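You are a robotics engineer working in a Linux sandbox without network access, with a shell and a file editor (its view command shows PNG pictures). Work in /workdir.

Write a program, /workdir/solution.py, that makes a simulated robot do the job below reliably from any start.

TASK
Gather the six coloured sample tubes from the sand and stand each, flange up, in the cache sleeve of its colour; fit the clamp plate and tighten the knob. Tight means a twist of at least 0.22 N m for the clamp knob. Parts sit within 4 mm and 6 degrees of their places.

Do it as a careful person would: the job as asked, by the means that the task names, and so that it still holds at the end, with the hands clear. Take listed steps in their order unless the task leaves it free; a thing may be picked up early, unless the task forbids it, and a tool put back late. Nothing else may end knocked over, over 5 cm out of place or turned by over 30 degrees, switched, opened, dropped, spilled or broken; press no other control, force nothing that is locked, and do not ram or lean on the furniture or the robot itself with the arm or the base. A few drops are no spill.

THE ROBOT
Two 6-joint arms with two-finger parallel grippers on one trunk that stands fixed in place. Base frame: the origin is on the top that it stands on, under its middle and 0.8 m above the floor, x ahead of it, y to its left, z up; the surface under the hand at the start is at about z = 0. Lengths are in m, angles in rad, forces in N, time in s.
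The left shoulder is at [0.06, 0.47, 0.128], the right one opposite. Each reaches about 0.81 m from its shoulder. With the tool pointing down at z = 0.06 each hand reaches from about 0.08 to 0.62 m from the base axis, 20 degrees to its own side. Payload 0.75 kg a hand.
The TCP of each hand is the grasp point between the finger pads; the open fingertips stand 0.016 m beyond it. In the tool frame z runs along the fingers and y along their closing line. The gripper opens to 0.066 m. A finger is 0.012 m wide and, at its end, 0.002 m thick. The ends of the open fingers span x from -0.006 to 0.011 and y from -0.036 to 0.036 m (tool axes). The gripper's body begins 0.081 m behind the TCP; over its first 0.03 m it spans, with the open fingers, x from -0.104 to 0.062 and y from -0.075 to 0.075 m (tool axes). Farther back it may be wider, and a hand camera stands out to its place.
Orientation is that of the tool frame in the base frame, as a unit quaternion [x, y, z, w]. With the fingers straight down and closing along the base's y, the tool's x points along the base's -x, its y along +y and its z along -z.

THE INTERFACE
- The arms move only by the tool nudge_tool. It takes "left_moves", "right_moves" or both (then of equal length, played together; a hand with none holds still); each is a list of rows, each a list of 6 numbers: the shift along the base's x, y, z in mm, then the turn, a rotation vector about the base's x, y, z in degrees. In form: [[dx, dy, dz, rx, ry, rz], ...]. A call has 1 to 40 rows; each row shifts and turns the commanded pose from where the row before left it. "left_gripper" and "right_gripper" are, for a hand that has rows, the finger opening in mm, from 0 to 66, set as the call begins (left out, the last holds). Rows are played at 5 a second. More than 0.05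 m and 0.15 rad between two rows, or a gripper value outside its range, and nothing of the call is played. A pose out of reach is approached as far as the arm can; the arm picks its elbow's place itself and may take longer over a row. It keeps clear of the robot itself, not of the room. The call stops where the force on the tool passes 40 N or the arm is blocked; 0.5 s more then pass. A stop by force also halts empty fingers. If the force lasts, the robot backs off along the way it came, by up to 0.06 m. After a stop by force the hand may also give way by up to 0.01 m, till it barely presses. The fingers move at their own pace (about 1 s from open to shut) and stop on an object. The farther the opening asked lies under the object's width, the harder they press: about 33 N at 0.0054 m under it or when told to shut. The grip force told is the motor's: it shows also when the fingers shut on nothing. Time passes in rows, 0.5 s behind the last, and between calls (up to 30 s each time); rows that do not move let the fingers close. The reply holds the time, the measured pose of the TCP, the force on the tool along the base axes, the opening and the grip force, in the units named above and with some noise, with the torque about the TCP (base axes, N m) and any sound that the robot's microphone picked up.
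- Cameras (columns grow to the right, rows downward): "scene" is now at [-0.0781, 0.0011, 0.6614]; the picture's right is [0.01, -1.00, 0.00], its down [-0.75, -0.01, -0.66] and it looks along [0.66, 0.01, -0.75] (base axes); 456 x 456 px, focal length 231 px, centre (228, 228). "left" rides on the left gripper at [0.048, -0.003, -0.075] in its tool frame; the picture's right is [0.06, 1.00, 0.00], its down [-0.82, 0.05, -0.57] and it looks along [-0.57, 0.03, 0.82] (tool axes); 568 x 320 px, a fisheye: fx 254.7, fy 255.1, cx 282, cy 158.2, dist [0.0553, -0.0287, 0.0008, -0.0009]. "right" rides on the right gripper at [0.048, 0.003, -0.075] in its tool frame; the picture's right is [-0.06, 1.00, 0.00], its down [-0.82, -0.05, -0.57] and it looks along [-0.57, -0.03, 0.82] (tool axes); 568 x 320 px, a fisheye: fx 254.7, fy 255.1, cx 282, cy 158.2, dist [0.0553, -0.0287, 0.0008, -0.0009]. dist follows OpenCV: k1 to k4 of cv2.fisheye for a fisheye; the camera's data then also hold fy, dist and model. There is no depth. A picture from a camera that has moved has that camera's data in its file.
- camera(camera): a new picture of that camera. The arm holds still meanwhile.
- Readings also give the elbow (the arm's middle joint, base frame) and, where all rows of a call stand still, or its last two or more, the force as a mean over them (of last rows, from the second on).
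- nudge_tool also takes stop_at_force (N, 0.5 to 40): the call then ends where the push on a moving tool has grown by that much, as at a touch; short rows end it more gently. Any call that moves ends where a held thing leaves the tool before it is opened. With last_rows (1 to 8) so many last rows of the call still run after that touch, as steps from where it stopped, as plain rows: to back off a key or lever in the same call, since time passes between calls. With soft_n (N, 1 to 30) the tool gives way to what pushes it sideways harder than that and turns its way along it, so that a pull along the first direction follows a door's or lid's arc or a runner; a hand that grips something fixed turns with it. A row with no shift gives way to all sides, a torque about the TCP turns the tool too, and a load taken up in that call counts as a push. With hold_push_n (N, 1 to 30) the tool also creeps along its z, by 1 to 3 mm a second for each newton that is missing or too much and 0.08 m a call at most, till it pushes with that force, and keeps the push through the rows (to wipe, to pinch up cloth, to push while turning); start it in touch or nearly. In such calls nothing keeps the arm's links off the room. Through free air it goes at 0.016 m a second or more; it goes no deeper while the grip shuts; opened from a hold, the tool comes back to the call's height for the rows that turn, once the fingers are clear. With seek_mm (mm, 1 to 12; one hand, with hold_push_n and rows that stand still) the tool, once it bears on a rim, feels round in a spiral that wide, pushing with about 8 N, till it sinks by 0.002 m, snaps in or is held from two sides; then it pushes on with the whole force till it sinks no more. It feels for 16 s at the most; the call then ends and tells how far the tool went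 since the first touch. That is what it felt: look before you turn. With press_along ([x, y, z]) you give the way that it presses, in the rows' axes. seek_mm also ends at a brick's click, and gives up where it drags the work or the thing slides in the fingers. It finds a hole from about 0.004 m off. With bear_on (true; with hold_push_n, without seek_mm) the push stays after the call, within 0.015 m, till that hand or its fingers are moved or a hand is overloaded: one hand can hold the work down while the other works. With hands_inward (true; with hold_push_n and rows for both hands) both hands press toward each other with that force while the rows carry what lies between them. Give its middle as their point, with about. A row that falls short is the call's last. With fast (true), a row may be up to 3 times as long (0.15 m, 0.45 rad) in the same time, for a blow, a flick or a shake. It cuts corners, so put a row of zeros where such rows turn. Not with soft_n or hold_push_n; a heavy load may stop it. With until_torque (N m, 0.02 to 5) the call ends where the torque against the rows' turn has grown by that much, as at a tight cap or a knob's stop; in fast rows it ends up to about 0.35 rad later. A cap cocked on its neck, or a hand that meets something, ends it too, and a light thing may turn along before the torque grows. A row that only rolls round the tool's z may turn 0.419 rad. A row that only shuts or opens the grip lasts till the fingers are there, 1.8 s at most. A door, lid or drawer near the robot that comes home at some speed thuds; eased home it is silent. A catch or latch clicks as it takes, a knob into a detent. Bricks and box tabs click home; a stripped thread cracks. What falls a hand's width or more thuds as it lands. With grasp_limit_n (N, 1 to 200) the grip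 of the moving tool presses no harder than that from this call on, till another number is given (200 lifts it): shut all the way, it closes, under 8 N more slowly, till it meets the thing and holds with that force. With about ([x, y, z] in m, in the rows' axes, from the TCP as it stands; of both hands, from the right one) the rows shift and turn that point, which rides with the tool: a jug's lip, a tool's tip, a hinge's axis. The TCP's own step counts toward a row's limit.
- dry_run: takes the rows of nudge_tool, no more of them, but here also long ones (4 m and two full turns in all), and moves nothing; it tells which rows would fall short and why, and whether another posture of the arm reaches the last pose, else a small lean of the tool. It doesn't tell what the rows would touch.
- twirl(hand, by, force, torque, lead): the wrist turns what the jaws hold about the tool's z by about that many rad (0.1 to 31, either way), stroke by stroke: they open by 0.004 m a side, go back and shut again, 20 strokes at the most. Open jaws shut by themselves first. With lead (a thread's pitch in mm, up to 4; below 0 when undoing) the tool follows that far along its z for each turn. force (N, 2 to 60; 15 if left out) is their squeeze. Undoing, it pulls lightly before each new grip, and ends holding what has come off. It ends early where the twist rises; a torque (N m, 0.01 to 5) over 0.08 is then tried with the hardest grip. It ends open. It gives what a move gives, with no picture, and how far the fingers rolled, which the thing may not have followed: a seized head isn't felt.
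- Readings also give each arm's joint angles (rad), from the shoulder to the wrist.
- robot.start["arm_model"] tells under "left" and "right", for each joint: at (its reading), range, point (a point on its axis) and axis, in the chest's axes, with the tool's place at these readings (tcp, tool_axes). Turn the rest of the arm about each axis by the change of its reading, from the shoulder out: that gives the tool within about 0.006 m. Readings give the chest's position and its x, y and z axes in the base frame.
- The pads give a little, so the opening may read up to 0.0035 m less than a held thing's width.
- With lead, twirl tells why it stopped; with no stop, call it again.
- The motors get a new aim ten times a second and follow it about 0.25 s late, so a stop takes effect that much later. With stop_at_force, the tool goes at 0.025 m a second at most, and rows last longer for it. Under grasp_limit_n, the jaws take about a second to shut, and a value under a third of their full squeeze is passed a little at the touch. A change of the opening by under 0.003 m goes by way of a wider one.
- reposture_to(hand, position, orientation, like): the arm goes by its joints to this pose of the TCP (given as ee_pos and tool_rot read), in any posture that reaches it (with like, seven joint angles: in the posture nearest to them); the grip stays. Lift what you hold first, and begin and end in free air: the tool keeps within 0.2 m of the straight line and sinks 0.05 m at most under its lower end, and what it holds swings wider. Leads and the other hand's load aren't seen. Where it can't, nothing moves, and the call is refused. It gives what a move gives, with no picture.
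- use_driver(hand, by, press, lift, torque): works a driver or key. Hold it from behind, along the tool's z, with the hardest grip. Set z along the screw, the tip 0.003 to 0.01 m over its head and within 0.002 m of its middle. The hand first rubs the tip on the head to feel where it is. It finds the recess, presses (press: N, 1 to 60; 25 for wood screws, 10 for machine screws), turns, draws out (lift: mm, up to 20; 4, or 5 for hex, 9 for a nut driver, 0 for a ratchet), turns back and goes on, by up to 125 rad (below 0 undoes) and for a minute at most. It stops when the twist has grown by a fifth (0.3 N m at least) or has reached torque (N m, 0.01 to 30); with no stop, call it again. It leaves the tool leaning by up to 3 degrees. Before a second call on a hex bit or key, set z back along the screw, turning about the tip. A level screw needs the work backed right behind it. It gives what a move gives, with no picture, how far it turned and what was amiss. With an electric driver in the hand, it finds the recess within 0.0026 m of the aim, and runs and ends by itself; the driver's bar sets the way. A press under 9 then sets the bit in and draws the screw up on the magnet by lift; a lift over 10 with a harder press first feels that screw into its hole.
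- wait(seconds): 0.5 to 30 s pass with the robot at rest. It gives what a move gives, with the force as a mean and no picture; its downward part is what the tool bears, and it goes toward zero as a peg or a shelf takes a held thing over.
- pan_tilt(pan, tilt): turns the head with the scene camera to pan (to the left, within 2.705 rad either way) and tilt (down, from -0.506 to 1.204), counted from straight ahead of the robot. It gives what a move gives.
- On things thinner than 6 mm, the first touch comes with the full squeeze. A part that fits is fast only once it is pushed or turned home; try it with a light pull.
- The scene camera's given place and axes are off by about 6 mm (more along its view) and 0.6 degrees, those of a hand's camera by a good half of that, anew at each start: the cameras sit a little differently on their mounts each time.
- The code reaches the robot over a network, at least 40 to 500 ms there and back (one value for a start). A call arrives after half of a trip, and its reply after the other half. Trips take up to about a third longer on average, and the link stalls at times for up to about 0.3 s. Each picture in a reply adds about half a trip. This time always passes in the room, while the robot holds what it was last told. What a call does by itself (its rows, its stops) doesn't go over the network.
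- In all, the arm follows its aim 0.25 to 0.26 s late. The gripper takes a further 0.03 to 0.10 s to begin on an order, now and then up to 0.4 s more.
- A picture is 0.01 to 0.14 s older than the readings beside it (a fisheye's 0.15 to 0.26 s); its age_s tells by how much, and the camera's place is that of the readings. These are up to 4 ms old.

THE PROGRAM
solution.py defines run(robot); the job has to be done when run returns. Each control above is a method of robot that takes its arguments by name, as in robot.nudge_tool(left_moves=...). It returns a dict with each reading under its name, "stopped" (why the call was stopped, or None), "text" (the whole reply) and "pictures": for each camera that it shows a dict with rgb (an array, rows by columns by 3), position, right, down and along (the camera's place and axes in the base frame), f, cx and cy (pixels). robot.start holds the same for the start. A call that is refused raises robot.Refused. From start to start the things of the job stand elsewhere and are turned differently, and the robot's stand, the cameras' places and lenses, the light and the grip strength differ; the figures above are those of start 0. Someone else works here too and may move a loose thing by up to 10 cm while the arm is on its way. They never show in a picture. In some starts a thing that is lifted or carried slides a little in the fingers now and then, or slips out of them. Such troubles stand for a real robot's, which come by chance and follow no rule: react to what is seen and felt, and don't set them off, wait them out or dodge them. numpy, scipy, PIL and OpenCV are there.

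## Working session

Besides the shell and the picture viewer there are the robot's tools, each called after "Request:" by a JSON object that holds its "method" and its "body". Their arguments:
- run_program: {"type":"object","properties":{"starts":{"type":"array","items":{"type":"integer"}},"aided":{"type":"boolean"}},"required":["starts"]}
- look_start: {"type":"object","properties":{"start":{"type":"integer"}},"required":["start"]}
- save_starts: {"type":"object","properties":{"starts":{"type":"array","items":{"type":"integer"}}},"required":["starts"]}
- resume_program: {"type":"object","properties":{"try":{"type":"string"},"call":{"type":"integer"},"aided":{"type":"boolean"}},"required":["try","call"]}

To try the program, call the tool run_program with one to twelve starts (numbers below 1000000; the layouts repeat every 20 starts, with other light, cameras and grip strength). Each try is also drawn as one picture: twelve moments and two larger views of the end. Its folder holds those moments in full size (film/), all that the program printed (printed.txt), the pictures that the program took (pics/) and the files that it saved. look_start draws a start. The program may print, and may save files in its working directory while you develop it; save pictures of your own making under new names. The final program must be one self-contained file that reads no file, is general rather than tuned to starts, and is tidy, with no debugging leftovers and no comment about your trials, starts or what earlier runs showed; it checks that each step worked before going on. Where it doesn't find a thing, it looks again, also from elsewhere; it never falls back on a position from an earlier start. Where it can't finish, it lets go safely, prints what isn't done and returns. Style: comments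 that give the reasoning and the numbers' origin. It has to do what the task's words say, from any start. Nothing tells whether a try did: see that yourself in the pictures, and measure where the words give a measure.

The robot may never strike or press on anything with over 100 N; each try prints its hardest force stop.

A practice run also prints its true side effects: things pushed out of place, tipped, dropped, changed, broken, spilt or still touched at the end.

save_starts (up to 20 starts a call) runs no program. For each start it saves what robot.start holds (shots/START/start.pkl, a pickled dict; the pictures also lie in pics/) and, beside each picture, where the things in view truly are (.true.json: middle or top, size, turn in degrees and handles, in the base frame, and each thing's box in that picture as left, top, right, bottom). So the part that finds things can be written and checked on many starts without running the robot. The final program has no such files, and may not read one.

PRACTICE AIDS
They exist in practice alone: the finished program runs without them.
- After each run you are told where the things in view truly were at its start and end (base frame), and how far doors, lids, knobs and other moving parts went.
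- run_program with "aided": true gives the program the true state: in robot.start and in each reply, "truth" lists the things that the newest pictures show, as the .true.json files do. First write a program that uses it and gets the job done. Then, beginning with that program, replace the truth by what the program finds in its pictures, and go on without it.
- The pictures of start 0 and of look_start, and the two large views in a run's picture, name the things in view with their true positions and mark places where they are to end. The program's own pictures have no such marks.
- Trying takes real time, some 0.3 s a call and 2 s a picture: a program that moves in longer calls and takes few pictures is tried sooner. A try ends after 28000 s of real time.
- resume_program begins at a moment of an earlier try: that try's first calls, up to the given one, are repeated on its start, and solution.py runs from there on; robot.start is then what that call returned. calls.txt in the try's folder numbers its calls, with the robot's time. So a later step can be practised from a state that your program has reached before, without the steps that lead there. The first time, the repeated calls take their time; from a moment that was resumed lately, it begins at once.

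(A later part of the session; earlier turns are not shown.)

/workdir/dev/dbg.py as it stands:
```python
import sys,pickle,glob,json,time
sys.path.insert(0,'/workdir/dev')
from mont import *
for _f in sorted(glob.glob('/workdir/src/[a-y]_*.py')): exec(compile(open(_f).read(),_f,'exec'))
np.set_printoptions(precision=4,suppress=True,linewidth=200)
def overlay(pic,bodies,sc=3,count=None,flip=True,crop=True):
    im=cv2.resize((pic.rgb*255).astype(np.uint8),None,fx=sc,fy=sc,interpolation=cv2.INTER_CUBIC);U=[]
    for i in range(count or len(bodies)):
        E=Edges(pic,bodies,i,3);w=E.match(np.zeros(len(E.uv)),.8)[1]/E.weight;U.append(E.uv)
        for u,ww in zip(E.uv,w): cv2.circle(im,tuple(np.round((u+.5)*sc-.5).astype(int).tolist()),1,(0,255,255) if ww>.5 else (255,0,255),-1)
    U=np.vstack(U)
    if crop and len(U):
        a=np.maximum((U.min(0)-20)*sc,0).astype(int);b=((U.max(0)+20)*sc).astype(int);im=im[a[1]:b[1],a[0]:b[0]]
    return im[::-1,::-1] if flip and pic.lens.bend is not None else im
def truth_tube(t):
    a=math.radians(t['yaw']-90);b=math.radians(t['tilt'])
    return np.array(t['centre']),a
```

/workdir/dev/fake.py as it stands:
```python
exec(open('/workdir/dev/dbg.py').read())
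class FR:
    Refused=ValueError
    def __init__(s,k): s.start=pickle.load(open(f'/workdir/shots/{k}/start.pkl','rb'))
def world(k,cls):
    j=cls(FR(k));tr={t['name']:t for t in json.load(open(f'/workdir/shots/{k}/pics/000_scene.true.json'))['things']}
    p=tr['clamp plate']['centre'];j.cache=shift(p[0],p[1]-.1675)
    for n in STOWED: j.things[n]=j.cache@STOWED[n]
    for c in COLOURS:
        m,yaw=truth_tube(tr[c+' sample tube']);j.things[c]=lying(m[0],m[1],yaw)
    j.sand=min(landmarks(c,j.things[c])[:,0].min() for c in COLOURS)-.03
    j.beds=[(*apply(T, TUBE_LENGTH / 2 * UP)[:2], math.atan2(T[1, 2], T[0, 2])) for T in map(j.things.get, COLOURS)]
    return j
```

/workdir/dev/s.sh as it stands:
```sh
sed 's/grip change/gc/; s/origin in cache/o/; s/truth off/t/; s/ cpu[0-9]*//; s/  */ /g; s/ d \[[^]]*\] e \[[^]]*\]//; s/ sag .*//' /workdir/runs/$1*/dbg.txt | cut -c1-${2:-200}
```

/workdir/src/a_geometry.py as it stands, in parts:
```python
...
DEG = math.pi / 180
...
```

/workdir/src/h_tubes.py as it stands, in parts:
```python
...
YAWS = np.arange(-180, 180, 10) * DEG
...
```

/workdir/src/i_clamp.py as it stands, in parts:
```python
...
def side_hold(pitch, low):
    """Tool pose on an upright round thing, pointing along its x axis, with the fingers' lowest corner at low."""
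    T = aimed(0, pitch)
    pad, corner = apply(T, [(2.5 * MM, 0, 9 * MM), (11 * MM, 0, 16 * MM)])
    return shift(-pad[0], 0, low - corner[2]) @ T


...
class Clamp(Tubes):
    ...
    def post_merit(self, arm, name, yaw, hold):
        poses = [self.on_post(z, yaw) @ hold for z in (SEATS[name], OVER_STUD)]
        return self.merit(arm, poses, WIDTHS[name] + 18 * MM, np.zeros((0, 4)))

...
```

View /workdir/start0/pics/000_scene.png

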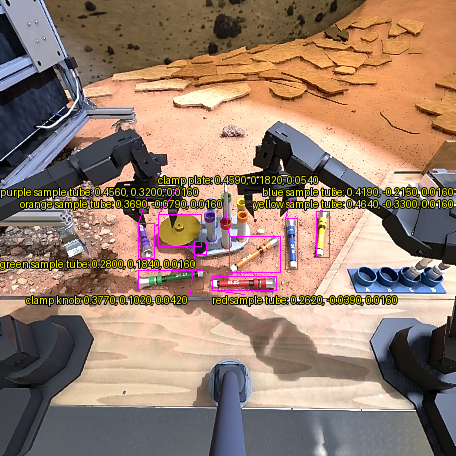

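```bash
cd /workdir && grep " K " runs/021_start3/dbg.txt | sed 's/cpu[0-9]*//; s/  */ /g' | cut -c1-210; echo; grep -E "sight_post" runs/019_start3/dbg.txt | sed 's/cpu[0-9]*//; s/  */ /g' | cut -c1-200 | tail -24; grep -E "sight_post" runs/020_start3/dbg.txt | sed 's/cpu[0-9]*//; s/  */ /g' | cut -c1-200
```

```text
[452 1315s ] K 0 -5 hand -4.2 z 268.5 lag 3.58 Mz 0.09 M [0.17 0.04 0.12] F [-0.9 -0.5 6.2] w 38.0 knob [460. 15. 257.] tilt 0 yaw -108.0 plate 175.0
[454 1318s ] K 0 -10 hand -9.2 z 268.0 lag 3.39 Mz 0.16 M [0.1 0.1 0.04] F [ 0.1 -4.3 7.6] w 38.0 knob [460. 15. 257.] tilt 0 yaw -113.0 plate 175.0
[456 1322s ] K 0 -15 hand -14.3 z 269.0 lag 3.1 Mz -0.01 M [-0.05 -0.16 0.01] F [-2.8 5.6 1.2] w 38.0 knob [460. 15. 257.] tilt 0 yaw -118.0 plate 175.0
[458 1325s ] K 0 -20 hand -19.0 z 268.2 lag 3.16 Mz 0.18 M [0.03 0.15 0.13] F [-0.6 -0.9 5.8] w 38.0 knob [460. 15. 257.] tilt 0 yaw -123.0 plate 175.0
[460 1329s ] K 0 -25 hand -24.1 z 268.5 lag 2.75 Mz 0.13 M [0.03 0.16 0.14] F [-1.1 0.8 6. ] w 38.0 knob [460. 15. 257.] tilt 0 yaw -128.0 plate 175.0
[462 1332s ] K 0 -30 hand -29.2 z 268.7 lag 2.27 Mz 0.06 M [0.07 0.26 0.04] F [-0.9 0.1 7.8] w 38.0 knob [460. 15. 257.] tilt 0 yaw -133.0 plate 175.0
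[464 1336s ] K 0 -35 hand -33.9 z 268.4 lag 2.08 Mz 0.13 M [0.01 0.41 0.08] F [-1.6 -0.3 6.9] w 38.0 knob [460. 15. 257.] tilt 0 yaw -138.0 plate 175.0
[466 1340s ] K 0 -40 hand -38.9 z 268.3 lag 1.42 Mz -0.01 M [0.04 0.34 0. ] F [-2.6 2. 4.9] w 38.0 knob [460. 15. 257.] tilt 0 yaw -143.0 plate 175.0
[468 1344s ] K 0 -45 hand -43.8 z 268.1 lag 0.75 Mz 0.07 M [-0.16 0.27 0.08] F [-2. 1. 2.2] w 38.0 knob [460. 15. 257.] tilt 0 yaw -148.0 plate 175.0
[470 1348s ] K 0 -50 hand -48.9 z 269.1 lag -0.17 Mz 0.1 M [-0.28 0.08 0.1 ] F [-2. 2. 2.9] w 38.0 knob [460. 15. 257.] tilt 0 yaw -153.0 plate 175.0
[472 1352s ] K 0 -55 hand -53.8 z 268.7 lag -0.92 Mz 0.13 M [-0.15 0.21 0.11] F [-1.1 0.9 3.2] w 38.0 knob [460. 15. 257.] tilt 0 yaw -158.0 plate 175.0
[474 1356s ] K 0 -60 hand -58.8 z 268.3 lag -1.69 Mz -0.1 M [-0.24 0.24 -0.01] F [-1.9 2. 1.9] w 38.0 knob [460. 15. 257.] tilt 0 yaw -163.0 plate 175.0
[476 1359s ] K 0 -65 hand -63.6 z 268.5 lag -2.13 Mz -0.22 M [-0.01 0.61 -0.16] F [0.3 1.1 5.5] w 38.0 knob [460. 15. 257.] tilt 0 yaw -168.0 plate 175.0
[478 1363s ] K 0 -70 hand -68.5 z 267.7 lag -2.44 Mz 0.11 M [-0.24 0.13 0.09] F [-5. 3.8 0.9] w 38.0 knob [460. 15. 257.] tilt 0 yaw -173.0 plate 175.0
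[480 1366s ] K 0 -75 hand -73.8 z 267.6 lag -3.12 Mz 0.05 M [-0.2 0.02 0.12] F [-4.3 5.5 2.9] w 38.0 knob [460. 15. 257.] tilt 0 yaw -178.0 plate 175.0
[482 1370s ] K 0 -80 hand -78.4 z 267.9 lag -3.01 Mz 0.15 M [-0.25 -0.02 0.14] F [-6.6 5.3 -0.4] w 38.0 knob [460. 15. 257.] tilt 0 yaw 177.0 plate 175.0
[484 1374s ] K 0 -85 hand -83.1 z 268.6 lag -2.95 Mz 0.22 M [-0.11 0.2 0.17] F [-3. 2.6 2.5] w 38.0 knob [460. 15. 257.] tilt 0 yaw 173.0 plate 175.0
[486 1377s ] K 0 -90 hand -88.2 z 268.1 lag -3.22 Mz 0.3 M [-0.27 0.15 0.27] F [-5.4 4.3 1.1] w 38.0 knob [460. 15. 257.] tilt 0 yaw 168.0 plate 175.0
[488 1381s ] K 0 -95 hand -92.9 z 267.9 lag -3.03 Mz 0.36 M [-0.24 0.16 0.3 ] F [-8.6 5.3 0.5] w 38.1 knob [460. 15. 257.] tilt 0 yaw 163.0 plate 175.0
[496 1396s ] K 1 -5 hand -4.5 z 268.8 lag 3.36 Mz 0.31 M [0.04 0. 0.3 ] F [-1.4 0. 6.4] w 37.8 knob [460. 15. 257.] tilt 0 yaw 161.0 plate 175.0
[498 1400s ] K 1 -10 hand -9.2 z 269.4 lag 3.46 Mz 0.37 M [0.04 0.12 0.36] F [-0.9 -1.6 7.5] w 37.8 knob [460. 15. 257.] tilt 0 yaw 158.0 plate 175.0
[500 1404s ] K 1 -15 hand -14.2 z 268.6 lag 3.25 Mz 0.25 M [-0.17 0.35 0.35] F [ 1.8 -4.7 7.6] w 38.2 knob [460. 15. 257.] tilt 0 yaw 154.0 plate 175.0
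[502 1407s ] K 1 -20 hand -19.4 z 268.8 lag 2.82 Mz 0.3 M [-0.49 0.03 0.27] F [0.2 1.6 1.3] w 38.1 knob [460. 15. 257.] tilt 0 yaw 151.0 plate 175.0
[504 1411s ] K 1 -25 hand -24.5 z 268.2 lag 2.34 Mz 0.35 M [-0.43 0.04 0.22] F [ 1.7 -1.1 1.4] w 38.7 knob [460. 15. 257.] tilt 0 yaw 150.0 plate 175.0
[506 1414s ] K 1 -30 hand -29.5 z 269.4 lag 1.92 Mz 0.19 M [-0.13 0.13 0.22] F [ 6. -7.3 4.6] w 38.3 knob [460. 15. 257.] tilt 0 yaw 150.0 plate 175.0
[508 1418s ] K 1 -35 hand -34.3 z 269.0 lag 1.66 Mz 0.03 M [-0.2 0.14 0.05] F [ 6.5 -8. 4.9] w 38.0 knob [458. 16. 257.] tilt 0 yaw 149.0 plate 175.0
[510 1422s ] K 1 -40 hand -38.9 z 269.1 lag 1.46 Mz -0.11 M [-0.09 0.13 0.07] F [ 6.1 -8.2 6.3] w 37.2 knob [456. 16. 258.] tilt 1 yaw 149.0 plate 175.0
[512 1426s ] K 1 -45 hand -44.1 z 269.2 lag 0.5 Mz 0.28 M [-0.06 0.05 0.22] F [ 4.6 -6.6 4.4] w 37.2 knob [455. 17. 258.] tilt 1 yaw 149.0 plate 175.0
[514 1430s ] K 1 -50 hand -49.2 z 270.2 lag -0.46 Mz -0.02 M [-0.27 -0.05 -0.07] F [ 3.2 -3.8 2.5] w 36.3 knob [452. 18. 258.] tilt 2 yaw 149.0 plate 175.0
[516 1434s ] K 1 -55 hand -54.1 z 269.8 lag -1.17 Mz -0.27 M [-0.24 0.12 -0.02] F [ 4.5 -6.5 3.5] w 35.7 knob [451. 18. 258.] tilt 2 yaw 149.0 plate 175.0
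[518 1438s ] K 1 -60 hand -59.1 z 270.2 lag -1.91 Mz 0.2 M [-0.21 0. 0.24] F [-0.3 -3.9 2.5] w 35.6 knob [449. 19. 259.] tilt 3 yaw 148.0 plate 175.0
[520 1442s ] K 1 -65 hand -64.3 z 270.4 lag -2.66 Mz 0.08 M [-0.14 0.04 0.07] F [ 1.7 -5.1 3.5] w 35.2 knob [449. 18. 259.] tilt 2 yaw 148.0 plate 175.0
[522 1445s ] K 1 -70 hand -69.4 z 269.5 lag -3.26 Mz -0.05 M [-0.01 0.08 -0.06] F [ 5. -8.7 4.5] w 34.9 knob [449. 18. 259.] tilt 2 yaw 148.0 plate 175.0
[524 1449s ] K 1 -75 hand -74.0 z 269.5 lag -3.17 Mz 0.39 M [-0.24 -0.21 0.3 ] F [-0.1 -4.2 2.3] w 35.6 knob [452. 18. 258.] tilt 2 yaw 148.0 plate 175.0
[526 1452s ] K 1 -80 hand -78.9 z 268.8 lag -3.42 Mz 0.12 M [-0.16 0.1 0.06] F [ 3.6 -8.8 5.4] w 35.6 knob [454. 18. 258.] tilt 1 yaw 147.0 plate 175.0
[528 1456s ] K 1 -85 hand -83.7 z 268.1 lag -3.43 Mz 0.2 M [-0.13 0.13 0.16] F [ 3.9 -6.8 4.1] w 35.4 knob [454. 18. 258.] tilt 1 yaw 147.0 plate 175.0
[530 1459s ] K 1 -90 hand -88.9 z 267.5 lag -3.71 Mz 0.24 M [-0.14 0.06 0.21] F [ 2.9 -8.4 4.6] w 35.4 knob [455. 17. 258.] tilt 1 yaw 147.0 plate 175.0
[532 1463s ] K 1 -95 hand -93.9 z 267.2 lag -3.83 Mz 0.43 M [-0.14 -0.06 0.37] F [-2.7 -4. 1.3] w 35.5 knob [455. 18. 258.] tilt 1 yaw 147.0 plate 174.0
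[543 1484s ] K 2 -5 hand -3.6 z 266.6 lag 3.57 Mz 0.26 M [-0.15 0. 0.3 ] F [ 2.1 -4.8 3.8] w 39.2 knob [459. 17. 257.] tilt 0 yaw 146.0 plate 174.0
[545 1487s ] K 2 -10 hand -8.4 z 265.0 lag 3.56 Mz 0.22 M [-0.06 0.09 0.26] F [ 4.4 -8.2 4.8] w 38.7 knob [459. 17. 257.] tilt 0 yaw 146.0 plate 174.0
[547 1491s ] K 2 -15 hand -13.6 z 265.5 lag 3.15 Mz 0.19 M [-0.05 0.09 0.14] F [ 5.5 -6.6 3.7] w 38.0 knob [457. 17. 257.] tilt 0 yaw 146.0 plate 174.0
[549 1494s ] K 2 -20 hand -18.6 z 265.8 lag 2.88 Mz 0.13 M [-0.13 -0.03 0.09] F [ 1.9 -2.6 0.8] w 37.9 knob [457. 17. 257.] tilt 0 yaw 146.0 plate 174.0
[551 1498s ] K 2 -25 hand -23.7 z 265.8 lag 2.4 Mz 0.3 M [-0.29 0.08 0.37] F [ 2.7 -5.3 1.5] w 38.1 knob [458. 17. 257.] tilt 0 yaw 145.0 plate 174.0
[553 1502s ] K 2 -30 hand -28.1 z 265.7 lag 2.58 Mz 0.36 M [-0.43 0.06 0.23] F [ 4.6 -6.3 2.7] w 38.6 knob [457. 17. 257.] tilt 0 yaw 145.0 plate 174.0
[555 1505s ] K 2 -35 hand -33.7 z 266.1 lag 1.53 Mz 0.09 M [-0.43 0.19 -0.02] F [ 2.5 -2.4 0.9] w 38.5 knob [454. 18. 258.] tilt 1 yaw 145.0 plate 174.0
[557 1509s ] K 2 -40 hand -38.4 z 266.7 lag 1.15 Mz -0.14 M [-0.1 0.14 0.02] F [ 6.7 -10.2 4.9] w 37.9 knob [453. 18. 258.] tilt 1 yaw 145.0 plate 174.0
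[559 1513s ] K 2 -45 hand -43.7 z 267.5 lag 0.13 Mz 0.1 M [-0.2 0.19 0.01] F [ 5.1 -7. 3.3] w 37.4 knob [451. 19. 258.] tilt 2 yaw 144.0 plate 174.0
[561 1517s ] K 2 -50 hand -48.4 z 267.5 lag -0.45 Mz 0.36 M [-0.27 0. 0.26] F [ 3.9 -9. 2.4] w 37.4 knob [450. 19. 258.] tilt 2 yaw 144.0 plate 174.0
[563 1521s ] K 2 -55 hand -53.4 z 268.0 lag -1.31 Mz 0.39 M [-0.14 -0.25 0.27] F [ 3.4 -8.6 2.7] w 36.4 knob [447. 20. 259.] tilt 2 yaw 144.0 plate 174.0
[565 1525s ] K 2 -60 hand -58.4 z 267.0 lag -2.15 Mz 0.32 M [-0.28 -0.04 0.21] F [-0.1 -4. 0.1] w 35.9 knob [444. 21. 259.] tilt 3 yaw 144.0 plate 174.0
[567 1529s ] K 2 -65 hand -63.7 z 268.0 lag -3.05 Mz 0.2 M [-0.19 -0.06 0.24] F [ 2. -5.4 0.5] w 35.7 knob [445. 21. 259.] tilt 3 yaw 143.0 plate 174.0
[569 1532s ] K 2 -70 hand -68.4 z 267.8 lag -3.35 Mz 0.33 M [-0.21 -0.06 0.28] F [-1.7 -3.4 -0.8] w 35.7 knob [446. 20. 259.] tilt 3 yaw 143.0 plate 174.0
[571 1536s ] K 2 -75 hand -73.2 z 267.6 lag -3.48 Mz 0.44 M [-0.23 -0.16 0.37] F [-2.6 -3.2 -0.6] w 36.0 knob [447. 20. 259.] tilt 2 yaw 143.0 plate 174.0
[573 1539s ] K 2 -80 hand -78.4 z 267.6 lag -4.01 Mz 0.39 M [-0.23 -0.09 0.33] F [ 0.8 -7.6 0.4] w 35.6 knob [448. 20. 258.] tilt 2 yaw 143.0 plate 174.0
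[575 1543s ] K 2 -85 hand -83.3 z 267.3 lag -4.21 Mz 0.02 M [-0.16 0.26 -0.12] F [ 4.9 -8.8 2.4] w 35.6 knob [449. 20. 258.] tilt 2 yaw 142.0 plate 174.0
[577 1546s ] K 2 -90 hand -88.2 z 267.2 lag -4.29 Mz 0.19 M [-0.21 0.16 0.12] F [-0.7 -5.4 1.4] w 35.7 knob [449. 20. 258.] tilt 2 yaw 142.0 plate 174.0
[579 1550s ] K 2 -95 hand -93.2 z 266.9 lag -4.42 Mz 0.22 M [-0.03 0.16 0.19] F [ 3.9 -9.2 3.5] w 35.5 knob [449. 20. 258.] tilt 2 yaw 142.0 plate 173.0

[271 815s ] sight_post True [([0.74, 0.49, 0.17], [123.0, 49.0, 4.0])] cache [452.5 15.3] knob [ 3.6 -0.6 268. ] knob [463. 15. 281.] tilt 2 yaw -159.0 plate [459. 16. 235.] tilt 0 yaw -179.0
[282 842s ] sight_post True [([0.8, 0.79, 0.12], [146.0, 106.0, 1.0])] cache [453.3 15.6] knob [ -0. 0. 252.6] knob [459. 15. 265.] tilt 0 yaw -159.0 plate [459. 16. 235.] tilt 0 yaw -179.0
[288 859s ] sight_post True [([0.75, 0.81, 0.04], [151.0, 87.0, 0.0])] cache [454.5 16. ] knob [ 0. 0. 251.9] knob [459. 16. 264.] tilt 0 yaw 97.0 plate [459. 16. 235.] tilt 0 yaw -179.0
[295 878s ] sight_post True [([0.79, 0.77, 0.02], [155.0, 86.0, 0.0])] cache [454.1 15.4] knob [ -0. 0. 251.4] knob [459. 15. 264.] tilt 0 yaw -3.0 plate [459. 16. 235.] tilt 0 yaw -179.0
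[301 895s ] sight_post True [([0.8, 0.8, 0.05], [169.0, 92.0, 0.0])] cache [453.6 15. ] knob [ -0. 0. 251.4] knob [459. 15. 263.] tilt 0 yaw -105.0 plate [459. 16. 235.] tilt 0 yaw -179.0
[306 910s ] sight_post True [([0.78, 0.78, 0.05], [147.0, 92.0, 0.0])] cache [453.7 15.4] knob [ -0. 0. 251.] knob [459. 15. 263.] tilt 0 yaw 155.0 plate [459. 16. 235.] tilt 0 yaw -179.0
[311 925s ] sight_post True [([0.76, 0.79, 0.03], [149.0, 88.0, 0.0])] cache [454.1 15.9] knob [ 0. 0. 250.3] knob [459. 15. 263.] tilt 0 yaw 54.0 plate [459. 16. 235.] tilt 0 yaw -179.0
[316 941s ] sight_post True [([0.75, 0.79, 0.03], [151.0, 87.0, 0.0])] cache [454.4 15.9] knob [ -0. 0. 249.9] knob [459. 15. 262.] tilt 0 yaw -47.0 plate [459. 16. 235.] tilt 0 yaw -179.0
[322 959s ] sight_post True [([0.77, 0.79, 0.02], [151.0, 90.0, 0.0])] cache [453.9 15.5] knob [ 0. 0. 249.9] knob [459. 15. 262.] tilt 0 yaw -147.0 plate [459. 16. 235.] tilt 0 yaw -179.0
[327 974s ] sight_post True [([0.77, 0.78, 0.01], [139.0, 90.0, 0.0])] cache [453.7 15.6] knob [ 0. 0. 249.5] knob [459. 15. 262.] tilt 0 yaw 113.0 plate [459. 16. 235.] tilt 0 yaw -179.0
[333 991s ] sight_post True [([0.77, 0.8, 0.01], [149.0, 85.0, 0.0])] cache [453.6 15.2] knob [ -0. 0. 248.9] knob [459. 15. 261.] tilt 0 yaw 9.0 plate [459. 16. 235.] tilt 0 yaw -179.0
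[338 1008s ] sight_post True [([0.76, 0.78, 0.01], [148.0, 85.0, 0.0])] cache [453.6 15.5] knob [ 0. 0. 248.6] knob [459. 15. 261.] tilt 0 yaw -91.0 plate [459. 16. 235.] tilt 0 yaw -179.0
[343 1023s ] sight_post True [([0.77, 0.81, 0.0], [151.0, 83.0, 0.0])] cache [453.8 15.7] knob [ 0. 0. 248.2] knob [459. 15. 261.] tilt 0 yaw 169.0 plate [459. 16. 235.] tilt 0 yaw -179.0
[348 1039s ] sight_post True [([0.78, 0.8, 0.0], [143.0, 83.0, 0.0])] cache [453.6 15.4] knob [ 0. 0. 247.9] knob [459. 15. 260.] tilt 0 yaw 68.0 plate [459. 16. 235.] tilt 0 yaw -179.0
[353 1055s ] sight_post True [([0.78, 0.8, 0.0], [148.0, 83.0, 0.0])] cache [454. 15.8] knob [ 0. 0. 247.7] knob [459. 15. 260.] tilt 0 yaw -31.0 plate [459. 16. 235.] tilt 0 yaw -179.0
[358 1071s ] sight_post True [([0.75, 0.81, 0.0], [143.0, 85.0, 0.0])] cache [453.2 15.3] knob [ 0. -0. 247.5] knob [459. 15. 260.] tilt 0 yaw -132.0 plate [459. 16. 235.] tilt 0 yaw -179.0
[363 1086s ] sight_post True [([0.72, 0.8, 0.0], [141.0, 84.0, 0.0])] cache [453.9 15.3] knob [ -0. 0. 246.9] knob [460. 15. 259.] tilt 0 yaw 127.0 plate [460. 16. 235.] tilt 0 yaw -179.0
[368 1102s ] sight_post True [([0.75, 0.78, 0.0], [136.0, 87.0, 0.0])] cache [453.9 15.5] knob [ -0. 0. 246.6] knob [460. 15. 259.] tilt 0 yaw 27.0 plate [460. 16. 235.] tilt 0 yaw -179.0
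[373 1119s ] sight_post True [([0.77, 0.8, 0.0], [147.0, 84.0, 0.0])] cache [453.9 15.4] knob [ 0. 0. 246.3] knob [460. 15. 259.] tilt 0 yaw -73.0 plate [460. 16. 235.] tilt 0 yaw -179.0
[378 1134s ] sight_post True [([0.75, 0.78, 0.0], [148.0, 83.0, 0.0])] cache [453.6 15.3] knob [ -0. 0. 245.9] knob [460. 15. 258.] tilt 0 yaw -177.0 plate [460. 16. 235.] tilt 0 yaw -179.0
[383 1149s ] sight_post True [([0.73, 0.77, 0.0], [145.0, 87.0, 0.0])] cache [453.7 15.4] knob [ 0. -0. 245.7] knob [460. 15. 258.] tilt 0 yaw 82.0 plate [460. 16. 235.] tilt 0 yaw -179.0
[404 1206s ] sight_post True [([0.7, 0.83, 0.0], [134.0, 93.0, 0.0])] cache [453.5 15. ] knob [ -0. 0. 245.7] knob [460. 15. 258.] tilt 0 yaw 81.0 plate [460. 15. 235.] tilt 0 yaw 175.0
[426 1256s ] sight_post True [([0.72, 0.84, 0.0], [142.0, 90.0, 0.0])] cache [454.2 15.4] knob [ -0. 0. 245.2] knob [460. 15. 258.] tilt 0 yaw -10.0 plate [460. 15. 235.] tilt 0 yaw 175.0
[448 1307s ] sight_post True [([0.75, 0.83, 0.0], [127.0, 92.0, 0.0])] cache [453.8 15. ] knob [ -0. -0. 244.9] knob [460. 15. 257.] tilt 0 yaw -102.0 plate [460. 15. 235.] tilt 0 yaw 175.0
[470 1358s ] sight_post True [([0.75, 0.84, 0.0], [119.0, 88.0, 0.0])] cache [454.2 15.5] knob [ -0. 0. 244.3] knob [460. 15. 257.] tilt 0 yaw 168.0 plate [460. 15. 235.] tilt 0 yaw 175.0
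[492 1409s ] sight_post True [([0.71, 0.84, 0.0], [110.0, 94.0, 0.0])] cache [458.8 19.4] knob [ 0. 0. 244.5] knob [465. 20. 257.] tilt 0 yaw 140.0 plate [465. 20. 235.] tilt 0 yaw 169.0
```

```bash
cd /workdir && grep " K " runs/020_start3/dbg.txt | sed 's/cpu[0-9]*//; s/  */ /g' | cut -c1-190 | tail -50
```

```text
[385 1161s ] K 0 -10 hand -8.8 lag 3.71 M [-0.01 0.11 -0.05] F [ 2.9 -5.5 1.1] knob [460. 15. 258.] tilt 0 yaw 81.0 plate 175.0 [0.46, 0.015, 0.235]
[387 1166s ] K 0 -20 hand -18.9 lag 3.2 M [0.06 0.08 0.05] F [ 2.2 -4.6 0.7] knob [460. 15. 258.] tilt 0 yaw 81.0 plate 175.0 [0.46, 0.015, 0.235]
[389 1170s ] K 0 -30 hand -29.0 lag 2.35 M [0.09 0.12 0.08] F [ 3.1 -5.2 1.1] knob [460. 15. 258.] tilt 0 yaw 81.0 plate 175.0 [0.46, 0.015, 0.235]
[391 1175s ] K 0 -40 hand -38.5 lag 1.73 M [0.13 0.05 0.02] F [ 5.4 -6.1 2.3] knob [460. 15. 258.] tilt 0 yaw 81.0 plate 175.0 [0.46, 0.015, 0.235]
[393 1180s ] K 0 -50 hand -49.1 lag -0.42 M [-0.07 -0.1 0.02] F [ 1.5 -3.3 -0.7] knob [460. 15. 258.] tilt 0 yaw 81.0 plate 175.0 [0.46, 0.015, 0.235]
[395 1186s ] K 0 -60 hand -58.8 lag -1.69 M [ 0.08 0.09 -0.01] F [ 1.6 -1.7 -0.3] knob [460. 15. 258.] tilt 0 yaw 81.0 plate 175.0 [0.46, 0.015, 0.235]
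[397 1190s ] K 0 -70 hand -68.5 lag -2.47 M [-0.1 -0.07 -0.01] F [-4.8 5.1 -3.6] knob [460. 15. 258.] tilt 0 yaw 81.0 plate 175.0 [0.46, 0.015, 0.235]
[399 1195s ] K 0 -80 hand -78.5 lag -3.1 M [-0.05 -0.08 0.03] F [-3.3 2. -2.7] knob [460. 15. 258.] tilt 0 yaw 81.0 plate 175.0 [0.46, 0.015, 0.235]
[401 1200s ] K 0 -90 hand -88.7 lag -3.71 M [-0.02 -0.05 0. ] F [-3.6 1.5 -2.1] knob [460. 15. 258.] tilt 0 yaw 81.0 plate 175.0 [0.46, 0.015, 0.235]
[407 1212s ] K 1 -10 hand -9.1 lag 3.56 M [ 0.17 -0.08 0.11] F [-3.1 3.3 0. ] knob [460. 15. 258.] tilt 0 yaw 71.0 plate 175.0 [0.46, 0.015, 0.235]
[409 1216s ] K 1 -20 hand -19.0 lag 3.16 M [0.18 0.15 0.19] F [-0.6 -2.4 5. ] knob [460. 15. 258.] tilt 0 yaw 61.0 plate 175.0 [0.46, 0.015, 0.235]
[411 1221s ] K 1 -30 hand -28.8 lag 2.7 M [0.16 0.26 0.11] F [-2.7 1.2 3.1] knob [460. 15. 258.] tilt 0 yaw 51.0 plate 175.0 [0.46, 0.015, 0.235]
[413 1226s ] K 1 -40 hand -38.7 lag 1.63 M [0.12 0.44 0.02] F [-0.6 -0.2 3.2] knob [460. 15. 258.] tilt 0 yaw 41.0 plate 175.0 [0.46, 0.015, 0.235]
[415 1231s ] K 1 -50 hand -49.0 lag -0.22 M [0.08 0.42 0.01] F [0.6 0.2 4.2] knob [460. 15. 258.] tilt 0 yaw 30.0 plate 175.0 [0.46, 0.015, 0.235]
[417 1236s ] K 1 -60 hand -59.2 lag -1.99 M [-0.19 0.07 0.11] F [-5.5 2.8 -0.2] knob [459. 15. 258.] tilt 0 yaw 20.0 plate 175.0 [0.46, 0.015, 0.235]
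[419 1241s ] K 1 -70 hand -69.1 lag -2.95 M [-0.18 0.18 0.05] F [-4.6 4.1 0.7] knob [460. 15. 258.] tilt 0 yaw 10.0 plate 175.0 [0.46, 0.015, 0.235]
[421 1246s ] K 1 -80 hand -79.1 lag -3.57 M [-0.11 0.18 -0.02] F [-5.3 4.6 1.3] knob [460. 15. 258.] tilt 0 yaw 0.0 plate 175.0 [0.46, 0.015, 0.235]
[423 1250s ] K 1 -90 hand -89.0 lag -3.95 M [-0.01 0.19 0.06] F [-5.2 4.2 -0.9] knob [460. 15. 258.] tilt 0 yaw -10.0 plate 175.0 [0.46, 0.015, 0.235]
[429 1262s ] K 2 -10 hand -8.9 lag 3.7 M [0.06 0.09 0.14] F [ 3.9 -6.1 3.5] knob [460. 15. 257.] tilt 0 yaw -21.0 plate 175.0 [0.46, 0.015, 0.235]
[431 1267s ] K 2 -20 hand -19.1 lag 3.04 M [-0.14 -0.12 0. ] F [-0.6 3.1 -0.5] knob [460. 15. 257.] tilt 0 yaw -31.0 plate 175.0 [0.46, 0.015, 0.235]
[433 1272s ] K 2 -30 hand -29.0 lag 2.38 M [-0.07 -0.06 0.04] F [ 0.7 -0.8 0.5] knob [460. 15. 257.] tilt 0 yaw -42.0 plate 175.0 [0.46, 0.015, 0.235]
[435 1276s ] K 2 -40 hand -38.7 lag 1.61 M [0.09 0.38 0.02] F [ 2.3 -3.6 4. ] knob [460. 15. 257.] tilt 0 yaw -51.0 plate 175.0 [0.46, 0.015, 0.235]
[437 1282s ] K 2 -50 hand -48.9 lag -0.16 M [0.21 0.32 0. ] F [ 1.3 -2.4 3.6] knob [460. 15. 257.] tilt 0 yaw -62.0 plate 175.0 [0.46, 0.015, 0.235]
[439 1287s ] K 2 -60 hand -59.0 lag -1.69 M [-0.26 0.16 -0.04] F [-1.8 2.7 -0.4] knob [460. 15. 257.] tilt 0 yaw -72.0 plate 175.0 [0.46, 0.015, 0.235]
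[441 1292s ] K 2 -70 hand -69.3 lag -3.04 M [-0.29 0.04 0.05] F [-2.6 0.3 0.1] knob [460. 15. 257.] tilt 0 yaw -82.0 plate 175.0 [0.46, 0.015, 0.235]
[443 1296s ] K 2 -80 hand -78.7 lag -3.07 M [-0.2 0.17 0.05] F [-2.8 1.4 0.5] knob [459. 15. 257.] tilt 0 yaw -92.0 plate 175.0 [0.459, 0.015, 0.235]
[445 1300s ] K 2 -90 hand -88.9 lag -3.6 M [-0.1 0.11 0.13] F [-2.8 1.3 0.2] knob [460. 15. 257.] tilt 0 yaw -102.0 plate 175.0 [0.46, 0.015, 0.235]
[451 1314s ] K 3 -10 hand -8.9 lag 3.56 M [ 0.12 -0.15 0.05] F [-3. 2.1 0.4] knob [460. 15. 257.] tilt 0 yaw -112.0 plate 175.0 [0.46, 0.015, 0.235]
[453 1318s ] K 3 -20 hand -18.7 lag 3.33 M [0. 0.26 0.07] F [ 0.5 -2.6 5.5] knob [460. 15. 257.] tilt 0 yaw -122.0 plate 175.0 [0.46, 0.015, 0.235]
[455 1322s ] K 3 -30 hand -28.6 lag 2.65 M [0.06 0.24 0.03] F [-0.3 -0.2 2.1] knob [460. 15. 257.] tilt 0 yaw -132.0 plate 175.0 [0.46, 0.015, 0.235]
[457 1327s ] K 3 -40 hand -38.7 lag 1.46 M [0.11 0.37 0.01] F [ 0.7 -2.5 3.8] knob [460. 15. 257.] tilt 0 yaw -142.0 plate 175.0 [0.46, 0.015, 0.235]
[459 1333s ] K 3 -50 hand -48.7 lag -0.12 M [-0.26 0.17 -0.08] F [-0.2 0.2 0.4] knob [460. 15. 257.] tilt 0 yaw -152.0 plate 175.0 [0.46, 0.015, 0.235]
[461 1338s ] K 3 -60 hand -58.8 lag -1.78 M [-0.27 0.01 0.07] F [-3.9 3.1 -0.1] knob [460. 15. 257.] tilt 0 yaw -163.0 plate 175.0 [0.46, 0.015, 0.235]
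[463 1343s ] K 3 -70 hand -68.7 lag -2.69 M [-0.25 0.02 0.13] F [-5. 4. 0.8] knob [460. 15. 257.] tilt 0 yaw -172.0 plate 175.0 [0.46, 0.015, 0.235]
[465 1347s ] K 3 -80 hand -79.0 lag -3.65 M [-0.25 -0.07 0.16] F [-6.2 5.5 -0.2] knob [460. 15. 257.] tilt 0 yaw 177.0 plate 175.0 [0.46, 0.015, 0.235]
[467 1352s ] K 3 -90 hand -88.3 lag -3.36 M [-0.29 -0.12 0.27] F [-8. 5.9 0.2] knob [460. 15. 257.] tilt 0 yaw 168.0 plate 175.0 [0.46, 0.015, 0.235]
[473 1364s ] K 4 -10 hand -8.3 lag 4.2 M [0. 0.14 0.33] F [-0.2 -2.2 3.9] knob [460. 16. 257.] tilt 0 yaw 159.0 plate 175.0 [0.46, 0.015, 0.235]
[475 1369s ] K 4 -20 hand -17.9 lag 4.2 M [-0.03 0.15 0.39] F [-0.1 -0.9 1.9] knob [464. 18. 257.] tilt 0 yaw 150.0 plate 171.0 [0.464, 0.018, 0.235]
[477 1374s ] K 4 -30 hand -28.2 lag 3.13 M [-0.01 0.24 0.31] F [ 3. -4.9 3.7] knob [465. 20. 257.] tilt 0 yaw 143.0 plate 169.0 [0.466, 0.019, 0.235]
[479 1378s ] K 4 -40 hand -38.0 lag 2.24 M [0.06 0.28 0.04] F [ 4.3 -4.3 2.5] knob [465. 19. 257.] tilt 0 yaw 143.0 plate 169.0 [0.466, 0.019, 0.235]
[481 1384s ] K 4 -50 hand -47.9 lag 0.83 M [-0.14 0.24 -0.05] F [ 7.3 -5.7 2.7] knob [465. 20. 257.] tilt 0 yaw 143.0 plate 169.0 [0.465, 0.019, 0.235]
[483 1389s ] K 4 -60 hand -57.9 lag -0.75 M [-0.29 -0.07 0.36] F [ 0.1 -0.2 0.3] knob [465. 20. 257.] tilt 0 yaw 141.0 plate 169.0 [0.465, 0.019, 0.235]
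[485 1394s ] K 4 -70 hand -68.4 lag -2.31 M [-0.16 0.1 0.23] F [ 1.7 -1.7 -0.1] knob [463. 20. 257.] tilt 0 yaw 141.0 plate 169.0 [0.463, 0.02, 0.235]
[487 1399s ] K 4 -80 hand -78.3 lag -2.81 M [-0.04 -0.03 0.24] F [ 2.7 -4. 0.3] knob [461. 21. 258.] tilt 1 yaw 140.0 plate 169.0 [0.462, 0.021, 0.236]
[489 1403s ] K 4 -90 hand -88.9 lag -3.74 M [-0.13 -0.14 0.21] F [ 1.2 -5.2 -0.1] knob [459. 22. 258.] tilt 1 yaw 140.0 plate 169.0 [0.46, 0.021, 0.236]
```

```bash
cd /workdir && for f in runs/01[0-9]*/dbg.txt; do grep -n -B3 "slipped out" $f | sed 's/cpu[0-9]*//; s/  */ /g; s/ d \[[^]]*\] e \[[^]]*\]//; s/ F \[.*//' | cut -c1-150 | sed "s|^|$(basename $(dirname $f)) |"; done; echo; for f in runs/013*/dbg.txt; do tail -1 $f | cut -c1-80; done; grep -h "sound\|TEXT" runs/01*/dbg.txt | cut -c1-200 | head
```

```text
013_start11 267-left_joint angles: [0.602, 0.241, 0.0, 1.745, -0.12, 1.121, 1.124]
013_start11 268-left_elbow: [0.1658, 0.3992, 0
013_start11 269-[205 670s ] follow left to [417. 249. 87.] mm [-0.3 0.6 -0.7] w 0.0
013_start11 270:[205 670s ] TROUBLE the purple slipped out of the fingers

[211 679s cpu204] checkpoint 211 end
[232 739s cpu215] checkpoint 232 end
[236 707s cpu218] checkpoint 236 end
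[201 621s cpu188] checkpoint 201 end
```

```bash
cd /workdir && cat > dev/t5.py <<'EOF'
exec(open('fake.py').read())
for k in (0,1,2):
    j=world(k,Job)
    for arm in j.arms:
        for p in (30,35,40,45,50,55,60):
            hold=side_hold(p*DEG,.0065)
            m=[j.post_merit(arm,'plate',y,hold) for y in YAWS]
            if max(m): print(k,arm.hand,p,[(round(y/DEG),round(float(x),1)) for y,x in zip(YAWS,m) if x])
EOF
cd dev && time python t5.py
```

```text
0 left 30 [(-100, 1.2), (-90, 1.2), (-80, 1.2), (-70, 1.2), (-60, 1.0), (-50, 0.3), (-40, 0.7), (-30, 1.2), (-20, 1.2), (-10, 1.2), (0, 1.2)]
0 left 35 [(-90, 1.2), (-80, 1.2), (-70, 1.2), (-60, 1.2), (-50, 1.2), (-40, 1.2), (-30, 1.2), (-20, 1.2), (-10, 1.2), (0, 0.8)]
0 left 40 [(-90, 1.2), (-80, 1.2), (-70, 1.2), (-60, 1.2), (-50, 1.2), (-40, 1.2), (-30, 1.2), (-20, 1.2), (-10, 1.2)]
0 left 45 [(-80, 1.2), (-70, 1.2), (-60, 1.2), (-50, 1.2), (-40, 1.2), (-30, 1.2), (-20, 1.2)]
0 left 50 [(-70, 0.7), (-60, 1.2), (-50, 1.2), (-40, 1.2), (-30, 1.0)]
0 right 30 [(10, 1.2), (20, 1.2), (30, 1.2), (40, 1.2), (50, 0.6), (60, 1.0), (70, 1.2), (80, 1.2), (90, 1.2)]
0 right 35 [(10, 0.7), (20, 1.2), (30, 1.2), (40, 1.2), (50, 1.2), (60, 1.2), (70, 1.2), (80, 1.2), (90, 1.0)]
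0 right 40 [(20, 1.1), (30, 1.2), (40, 1.2), (50, 1.2), (60, 1.2), (70, 1.2), (80, 1.2)]
0 right 45 [(30, 0.7), (40, 1.2), (50, 1.2), (60, 1.2), (70, 0.8)]
1 left 30 [(-100, 1.2), (-90, 1.2), (-80, 1.2), (-70, 1.2), (-60, 0.5), (-50, 0.6), (-40, 1.2), (-30, 1.2), (-20, 1.2), (-10, 1.2)]
1 left 35 [(-100, 1.0), (-90, 1.2), (-80, 1.2), (-70, 1.2), (-60, 1.2), (-50, 1.2), (-40, 1.2), (-30, 1.2), (-20, 1.2), (-10, 0.8)]
1 left 40 [(-90, 1.2), (-80, 1.2), (-70, 1.2), (-60, 1.2), (-50, 1.2), (-40, 1.2), (-30, 1.2), (-20, 1.2)]
1 left 45 [(-80, 1.2), (-70, 1.2), (-60, 1.2), (-50, 1.2), (-40, 1.2), (-30, 1.2)]
1 left 50 [(-70, 0.4), (-60, 1.0), (-50, 0.9), (-40, 0.4)]
1 right 30 [(-10, 1.2), (0, 1.2), (10, 1.2), (20, 1.2), (30, 1.2), (40, 0.7), (60, 0.4), (70, 1.2), (80, 1.2), (90, 1.2), (100, 1.2), (110, 1.2), (120, 0.6)]
1 right 35 [(-10, 1.2), (0, 1.2), (10, 1.2), (20, 1.2), (30, 1.2), (40, 1.2), (50, 1.0), (60, 1.2), (70, 1.2), (80, 1.2), (90, 1.2), (100, 1.2), (110, 1.2)]
1 right 40 [(-10, 0.8), (0, 1.2), (10, 1.2), (20, 1.2), (30, 1.2), (40, 1.2), (50, 1.2), (60, 1.2), (70, 1.2), (80, 1.2), (90, 1.2), (100, 1.2), (110, 1.2)]
1 right 45 [(0, 1.2), (10, 1.2), (20, 1.2), (30, 1.2), (40, 1.2), (50, 1.2), (60, 1.2), (70, 1.2), (80, 1.2), (90, 1.2), (100, 1.2), (110, 0.2)]
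1 right 50 [(0, 0.6), (10, 1.2), (20, 1.2), (30, 1.2), (40, 1.2), (50, 1.2), (60, 1.2), (70, 1.2), (80, 1.2), (90, 1.2), (100, 1.1)]
1 right 55 [(10, 0.9), (20, 1.2), (30, 1.2), (40, 1.2), (50, 1.2), (60, 1.2), (70, 1.2), (80, 1.2), (90, 1.2)]
1 right 60 [(20, 0.4), (30, 1.2), (40, 1.2), (50, 1.2), (60, 1.2), (70, 1.2), (80, 0.7)]
2 left 30 [(-90, 1.2), (-80, 1.2), (-70, 1.2), (-60, 1.2), (-50, 0.8), (-40, 1.2), (-30, 1.2), (-20, 1.2), (-10, 0.2)]
2 left 35 [(-80, 1.2), (-70, 1.2), (-60, 1.2), (-50, 1.2), (-40, 1.2), (-30, 1.2), (-20, 1.0)]
2 left 40 [(-70, 1.2), (-60, 1.2), (-50, 1.2), (-40, 1.2), (-30, 0.9)]
2 left 45 [(-50, 0.1)]
2 right 30 [(-10, 1.1), (0, 1.2), (10, 1.2), (20, 1.2), (30, 1.2), (40, 0.5), (50, 0.2), (60, 1.0), (70, 1.2), (80, 1.2), (90, 1.2), (100, 1.2)]
2 right 35 [(0, 1.2), (10, 1.2), (20, 1.2), (30, 1.2), (40, 1.2), (50, 1.2), (60, 1.2), (70, 1.2), (80, 1.2), (90, 1.2), (100, 1.2)]
2 right 40 [(0, 1.2), (10, 1.2), (20, 1.2), (30, 1.2), (40, 1.2), (50, 1.2), (60, 1.2), (70, 1.2), (80, 1.2), (90, 1.2)]
2 right 45 [(10, 1.2), (20, 1.2), (30, 1.2), (40, 1.2), (50, 1.2), (60, 1.2), (70, 1.2), (80, 1.2), (90, 0.8)]
2 right 50 [(20, 1.2), (30, 1.2), (40, 1.2), (50, 1.2), (60, 1.2), (70, 1.2), (80, 0.8)]
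2 right 55 [(30, 0.5), (40, 1.1), (50, 1.2), (60, 0.9), (70, 0.0)]
real	0m2.102s
user	0m1.754s
sys	0m0.149s
```

```bash
cd /workdir && grep -il "slip\|left the tool" runs/*/*.txt; grep -h -i "slip\|left the tool\|leaves" runs/*/dbg.txt runs/*/printed.txt | cut -c1-220 | head -20; ls runs/015_start3 | head -30; for r in 012_start7 012_start8 013_start3 013_start4 013_start10 013_start11 011_start6 010_start6; do echo == $r; grep -E "TROUBLE|STOPPED" runs/$r/dbg.txt | cut -c1-160; done
```

```text
runs/009_start6/dbg.txt
runs/009_start6/printed.txt
runs/013_start11/dbg.txt
runs/013_start11/printed.txt
runs/015_start3/dbg.txt
runs/015_start3/printed.txt
[78 277s cpu23] STOPPED nudge_tool stopped in row 11 (right hand): the held thing left the tool; the commanded pose is now the measured one clock: 276.9
[107 367s cpu126] STOPPED nudge_tool stopped in row 16 (right hand): the held thing left the tool; the commanded pose is now the measured one clock: 367.1
[107 367s cpu126] TROUBLE the right arm did not get there: stopped in row 16 (right hand): the held thing left the tool; the commanded pose is now the measured one
[205 670s cpu199] STOPPED nudge_tool stopped in row 12 (left hand): the held thing left the tool; the commanded pose is now the measured one clock: 670.1
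[205 670s cpu199] TROUBLE the purple slipped out of the fingers
[246 737s cpu10] STOPPED nudge_tool stopped in row 10 (left hand): the held thing left the tool; the commanded pose is now the measured one clock: 737.4
[246 737s cpu10] TROUBLE the left arm did not get there: stopped in row 10 (left hand): the held thing left the tool; the commanded pose is now the measured one
<run_path>.Trouble: the right arm did not get there: stopped in row 11 (right hand): the held thing left the tool; the commanded pose is now the measured one
trouble: the right arm did not get there: stopped in row 16 (right hand): the held thing left the tool; the commanded pose is now the measured one
trouble: the purple slipped out of the fingers
<run_path>.Trouble: the left arm did not get there: stopped in row 10 (left hand): the held thing left the tool; the commanded pose is now the measured one
calls.txt
dbg.txt
film
film.png
log.pkl
pic_239.pkl
pic_241.pkl
pic_245.pkl
pics
printed.txt
solution.py
== 012_start7
[94 357s cpu136] TROUBLE the blue is no longer where it was
[101 378s cpu145] TROUBLE the blue is no longer where it was
[108 400s cpu155] TROUBLE the blue is no longer where it was
[116 424s cpu162] TROUBLE the blue is no longer where it was
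[123 446s cpu172] TROUBLE the blue is no longer where it was
[130 467s cpu181] TROUBLE the blue is no longer where it was
[137 488s cpu189] TROUBLE the blue is no longer where it was
[144 508s cpu198] TROUBLE the blue is no longer where it was
[151 529s cpu206] TROUBLE the blue is no longer where it was
[160 556s cpu215] TROUBLE the blue is no longer where it was
[167 577s cpu223] TROUBLE the blue is no longer where it was
[174 596s cpu230] TROUBLE the blue is no longer where it was
[181 616s cpu239] TROUBLE the blue is no longer where it was
== 012_start8
[76 306s cpu112] TROUBLE the blue is no longer where it was
[85 335s cpu124] TROUBLE the blue is no longer where it was
[92 359s cpu134] TROUBLE the blue is no longer where it was
[99 384s cpu146] TROUBLE the blue is no longer where it was
[107 413s cpu159] TROUBLE the blue is no longer where it was
[136 517s cpu194] TROUBLE the blue is no longer where it was
[143 539s cpu203] TROUBLE the blue is no longer where it was
[150 560s cpu211] TROUBLE the blue is no longer where it was
[159 586s cpu219] TROUBLE the blue is no longer where it was
[166 607s cpu227] TROUBLE the blue is no longer where it was
[173 628s cpu235] TROUBLE the blue is no longer where it was
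[180 649s cpu243] TROUBLE the blue is no longer where it was
[185 666s cpu251] TROUBLE the blue is no longer where it was
== 013_start3
== 013_start4
== 013_start10
== 013_start11
[107 367s cpu126] STOPPED nudge_tool stopped in row 16 (right hand): the held thing left the tool; the commanded pose is now the measured one clock: 367.1
[107 367s cpu126] TROUBLE the right arm did not get there: stopped in row 16 (right hand): the held thing left the tool; the commanded pose is now the measured 
[205 670s cpu199] STOPPED nudge_tool stopped in row 12 (left hand): the held thing left the tool; the commanded pose is now the measured one clock: 670.1
[205 670s cpu199] TROUBLE the purple slipped out of the fingers
== 011_start6
== 010_start6
```

```bash
cd /workdir && grep -n -A12 "held thing left" runs/013_start11/dbg.txt | sed 's/cpu[0-9]*//; s/  */ /g; s/ d \[[^]]*\] e \[[^]]*\]//; s/ F \[.*//' | cut -c1-170 | head -50; grep -n -B6 "held thing left" runs/009_start6/dbg.txt | sed 's/cpu[0-9]*//; s/  */ /g; s/ d \[[^]]*\] e \[[^]]*\]//; s/ F \[.*//' | cut -c1-170 | head -20; grep -A14 "held thing left" runs/015_start3/dbg.txt | cut -c1-150 | head -30
```

```text
130:[107 367s ] STOPPED nudge_tool stopped in row 16 (right hand): the held thing left the tool; the commanded pose is now the measured one clock: 367.1
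131-left_ee_pos: [0.5103, 0.0349, 0.1997]
132-left_tool_rot: [0.582, -0.477, 0.495, 0.435]
133-left_ft_force: [1.0, -0.2, 1.1]
134-left_torque: [0.08, 0.01, 0.01]
135-left_grip_width: 0.0559
136-left_grip_force: 0.0
137-left_joint angles: [0.52, 0.557, 0.0, 1.445, 1.754, 0.897, 1.155]
138-left_elbow: [0.2399, 0.3672, 
139-[107 367s ] follow right to [299. 75. 87.] mm [ -8.8 -244.4 45.5] w 0.0
140:[107 367s ] TROUBLE the right arm did not get there: stopped in row 16 (right hand): the held thing left the tool; the commanded pose is now the measured one
141-[107 367s ] checkpoint 107 done ['green', 'yellow']
142-[109 377s ] follow right to [ 285. -157. 139.] mm [-0.2 -0.5 2.9] w 65.8
143-[110 377s ] confirm blue False [] 
144-[111 385s ] follow left to [250. 330. 300.] mm [-2.1 2.3 4.7] w 55.9
145-[112 389s ] follow right to [ 250. -330. 300.] mm [-3.3 -1. 4.2] w 65.8
146-[114 395s ] follow right to [ 275. -306. 174.] mm [-0.4 -0.6 -0.7] w 65.8
147-[115 395s ] confirm blue True [([0.61], [177.0]), ([0.28], [75.0]), ([0.15], [22.0])] (array([ 152.7, -346.2, 11.8]), 'truth off [ 3.2 -2. -6.8] tilt 90 yaw 98.0')
148-[115 395s ] >> place_tube ['blue']
149-[115 395s ] >> take ['right', 'blue']
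150-[116 405s ] follow right to [ 326. -322. 84.] mm [-0.5 -0.1 -1.2] w 65.8
151-[117 405s ] confirm blue True [([0.51], [117.0]), ([0.22], [20.0]), ([0.18], [18.0])] (array([ 152.4, -344.3, 13. ]), 'truth off [ 2.9 -0.7 -4.9] tilt 90 yaw 98.0')
152-[118 409s ] follow right to [ 316. -323. 63.] mm [1.1 1. 0.3] w 45.1
--
260:[205 670s ] STOPPED nudge_tool stopped in row 12 (left hand): the held thing left the tool; the commanded pose is now the measured one clock: 670.1
261-left_ee_pos: [0.4114, 0.2549, 0.0859]
262-left_tool_rot: [-0.234, 0.971, 0.022, 0.053]
263-left_ft_force: [0.4, 0.3, -0.1]
264-left_torque: [0.01, -0.1, 0.01]
265-left_grip_width: 0.0
266-left_grip_force: 22.8
267-left_joint angles: [0.602, 0.241, 0.0, 1.745, -0.12, 1.121, 1.124]
268-left_elbow: [0.1658, 0.3992, 0
269-[205 670s ] follow left to [417. 249. 87.] mm [-0.3 0.6 -0.7] w 0.0
270-[205 670s ] TROUBLE the purple slipped out of the fingers
271-[205 670s ] watch left purple [] grip change [-0. 0. 0.] [0. 0. 0.] origin in cache [ 85.3 347.4 68.3] lean 86.0 truth off [10.4 2.4 58.9] tilt 93 yaw -68.0
272-[205 670s ] checkpoint 205 done ['blue', 'green', 'orange', 'red', 'yellow']
30-[73 264s ] follow right to [ 408. -134. 43.] mm [-1.2 -1. -1.1] w 50.8
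31-[74 265s ] follow right to [ 408. -134. 43.] mm [-0. -0.7 -1.7] w 50.8
32-[75 268s ] follow right to [ 406. -130. 23.] mm [-0.9 0. 1.4] w 50.8
33-[76 269s ] jaws right 0 -> 26.7 32.6
34-[77 272s ] follow right to [ 406. -130. 83.] mm [ 0.1 -1. -6.9] w 26.3
35-[77 272s ] >> stand ['right', 'orange']
36:[78 277s ] STOPPED nudge_tool stopped in row 11 (right hand): the held thing left the tool; the commanded pose is now the measured one clock: 276.9
[246 737s cpu10] STOPPED nudge_tool stopped in row 10 (left hand): the held thing left the tool; the commanded pose is now the measured one clock: 737
left_ee_pos: [0.4682, 0.1988, 0.2319]
left_tool_rot: [-0.173, 0.926, -0.032, 0.335]
left_ft_force: [1.0, -0.4, 2.7]
left_torque: [0.07, 0.08, 0.02]
left_grip_width: 0.0
left_grip_force: 17.6
left_joint angles: [0.785, 0.141, 0.0, 1.531, -0.588, 1.07, 1.337]
left_elbow: [0.131, 0.4009, 0
[246 737s cpu10]  follow left to [454.  19. 315.] d [ -276   120  -855  1845   110 -2693] e [   99  -250   518 -1230    79  2173] mm [ 10.7 189.1 -90.
[246 737s cpu10] TROUBLE the left arm did not get there: stopped in row 10 (left hand): the held thing left the tool; the commanded pose is now the me
```

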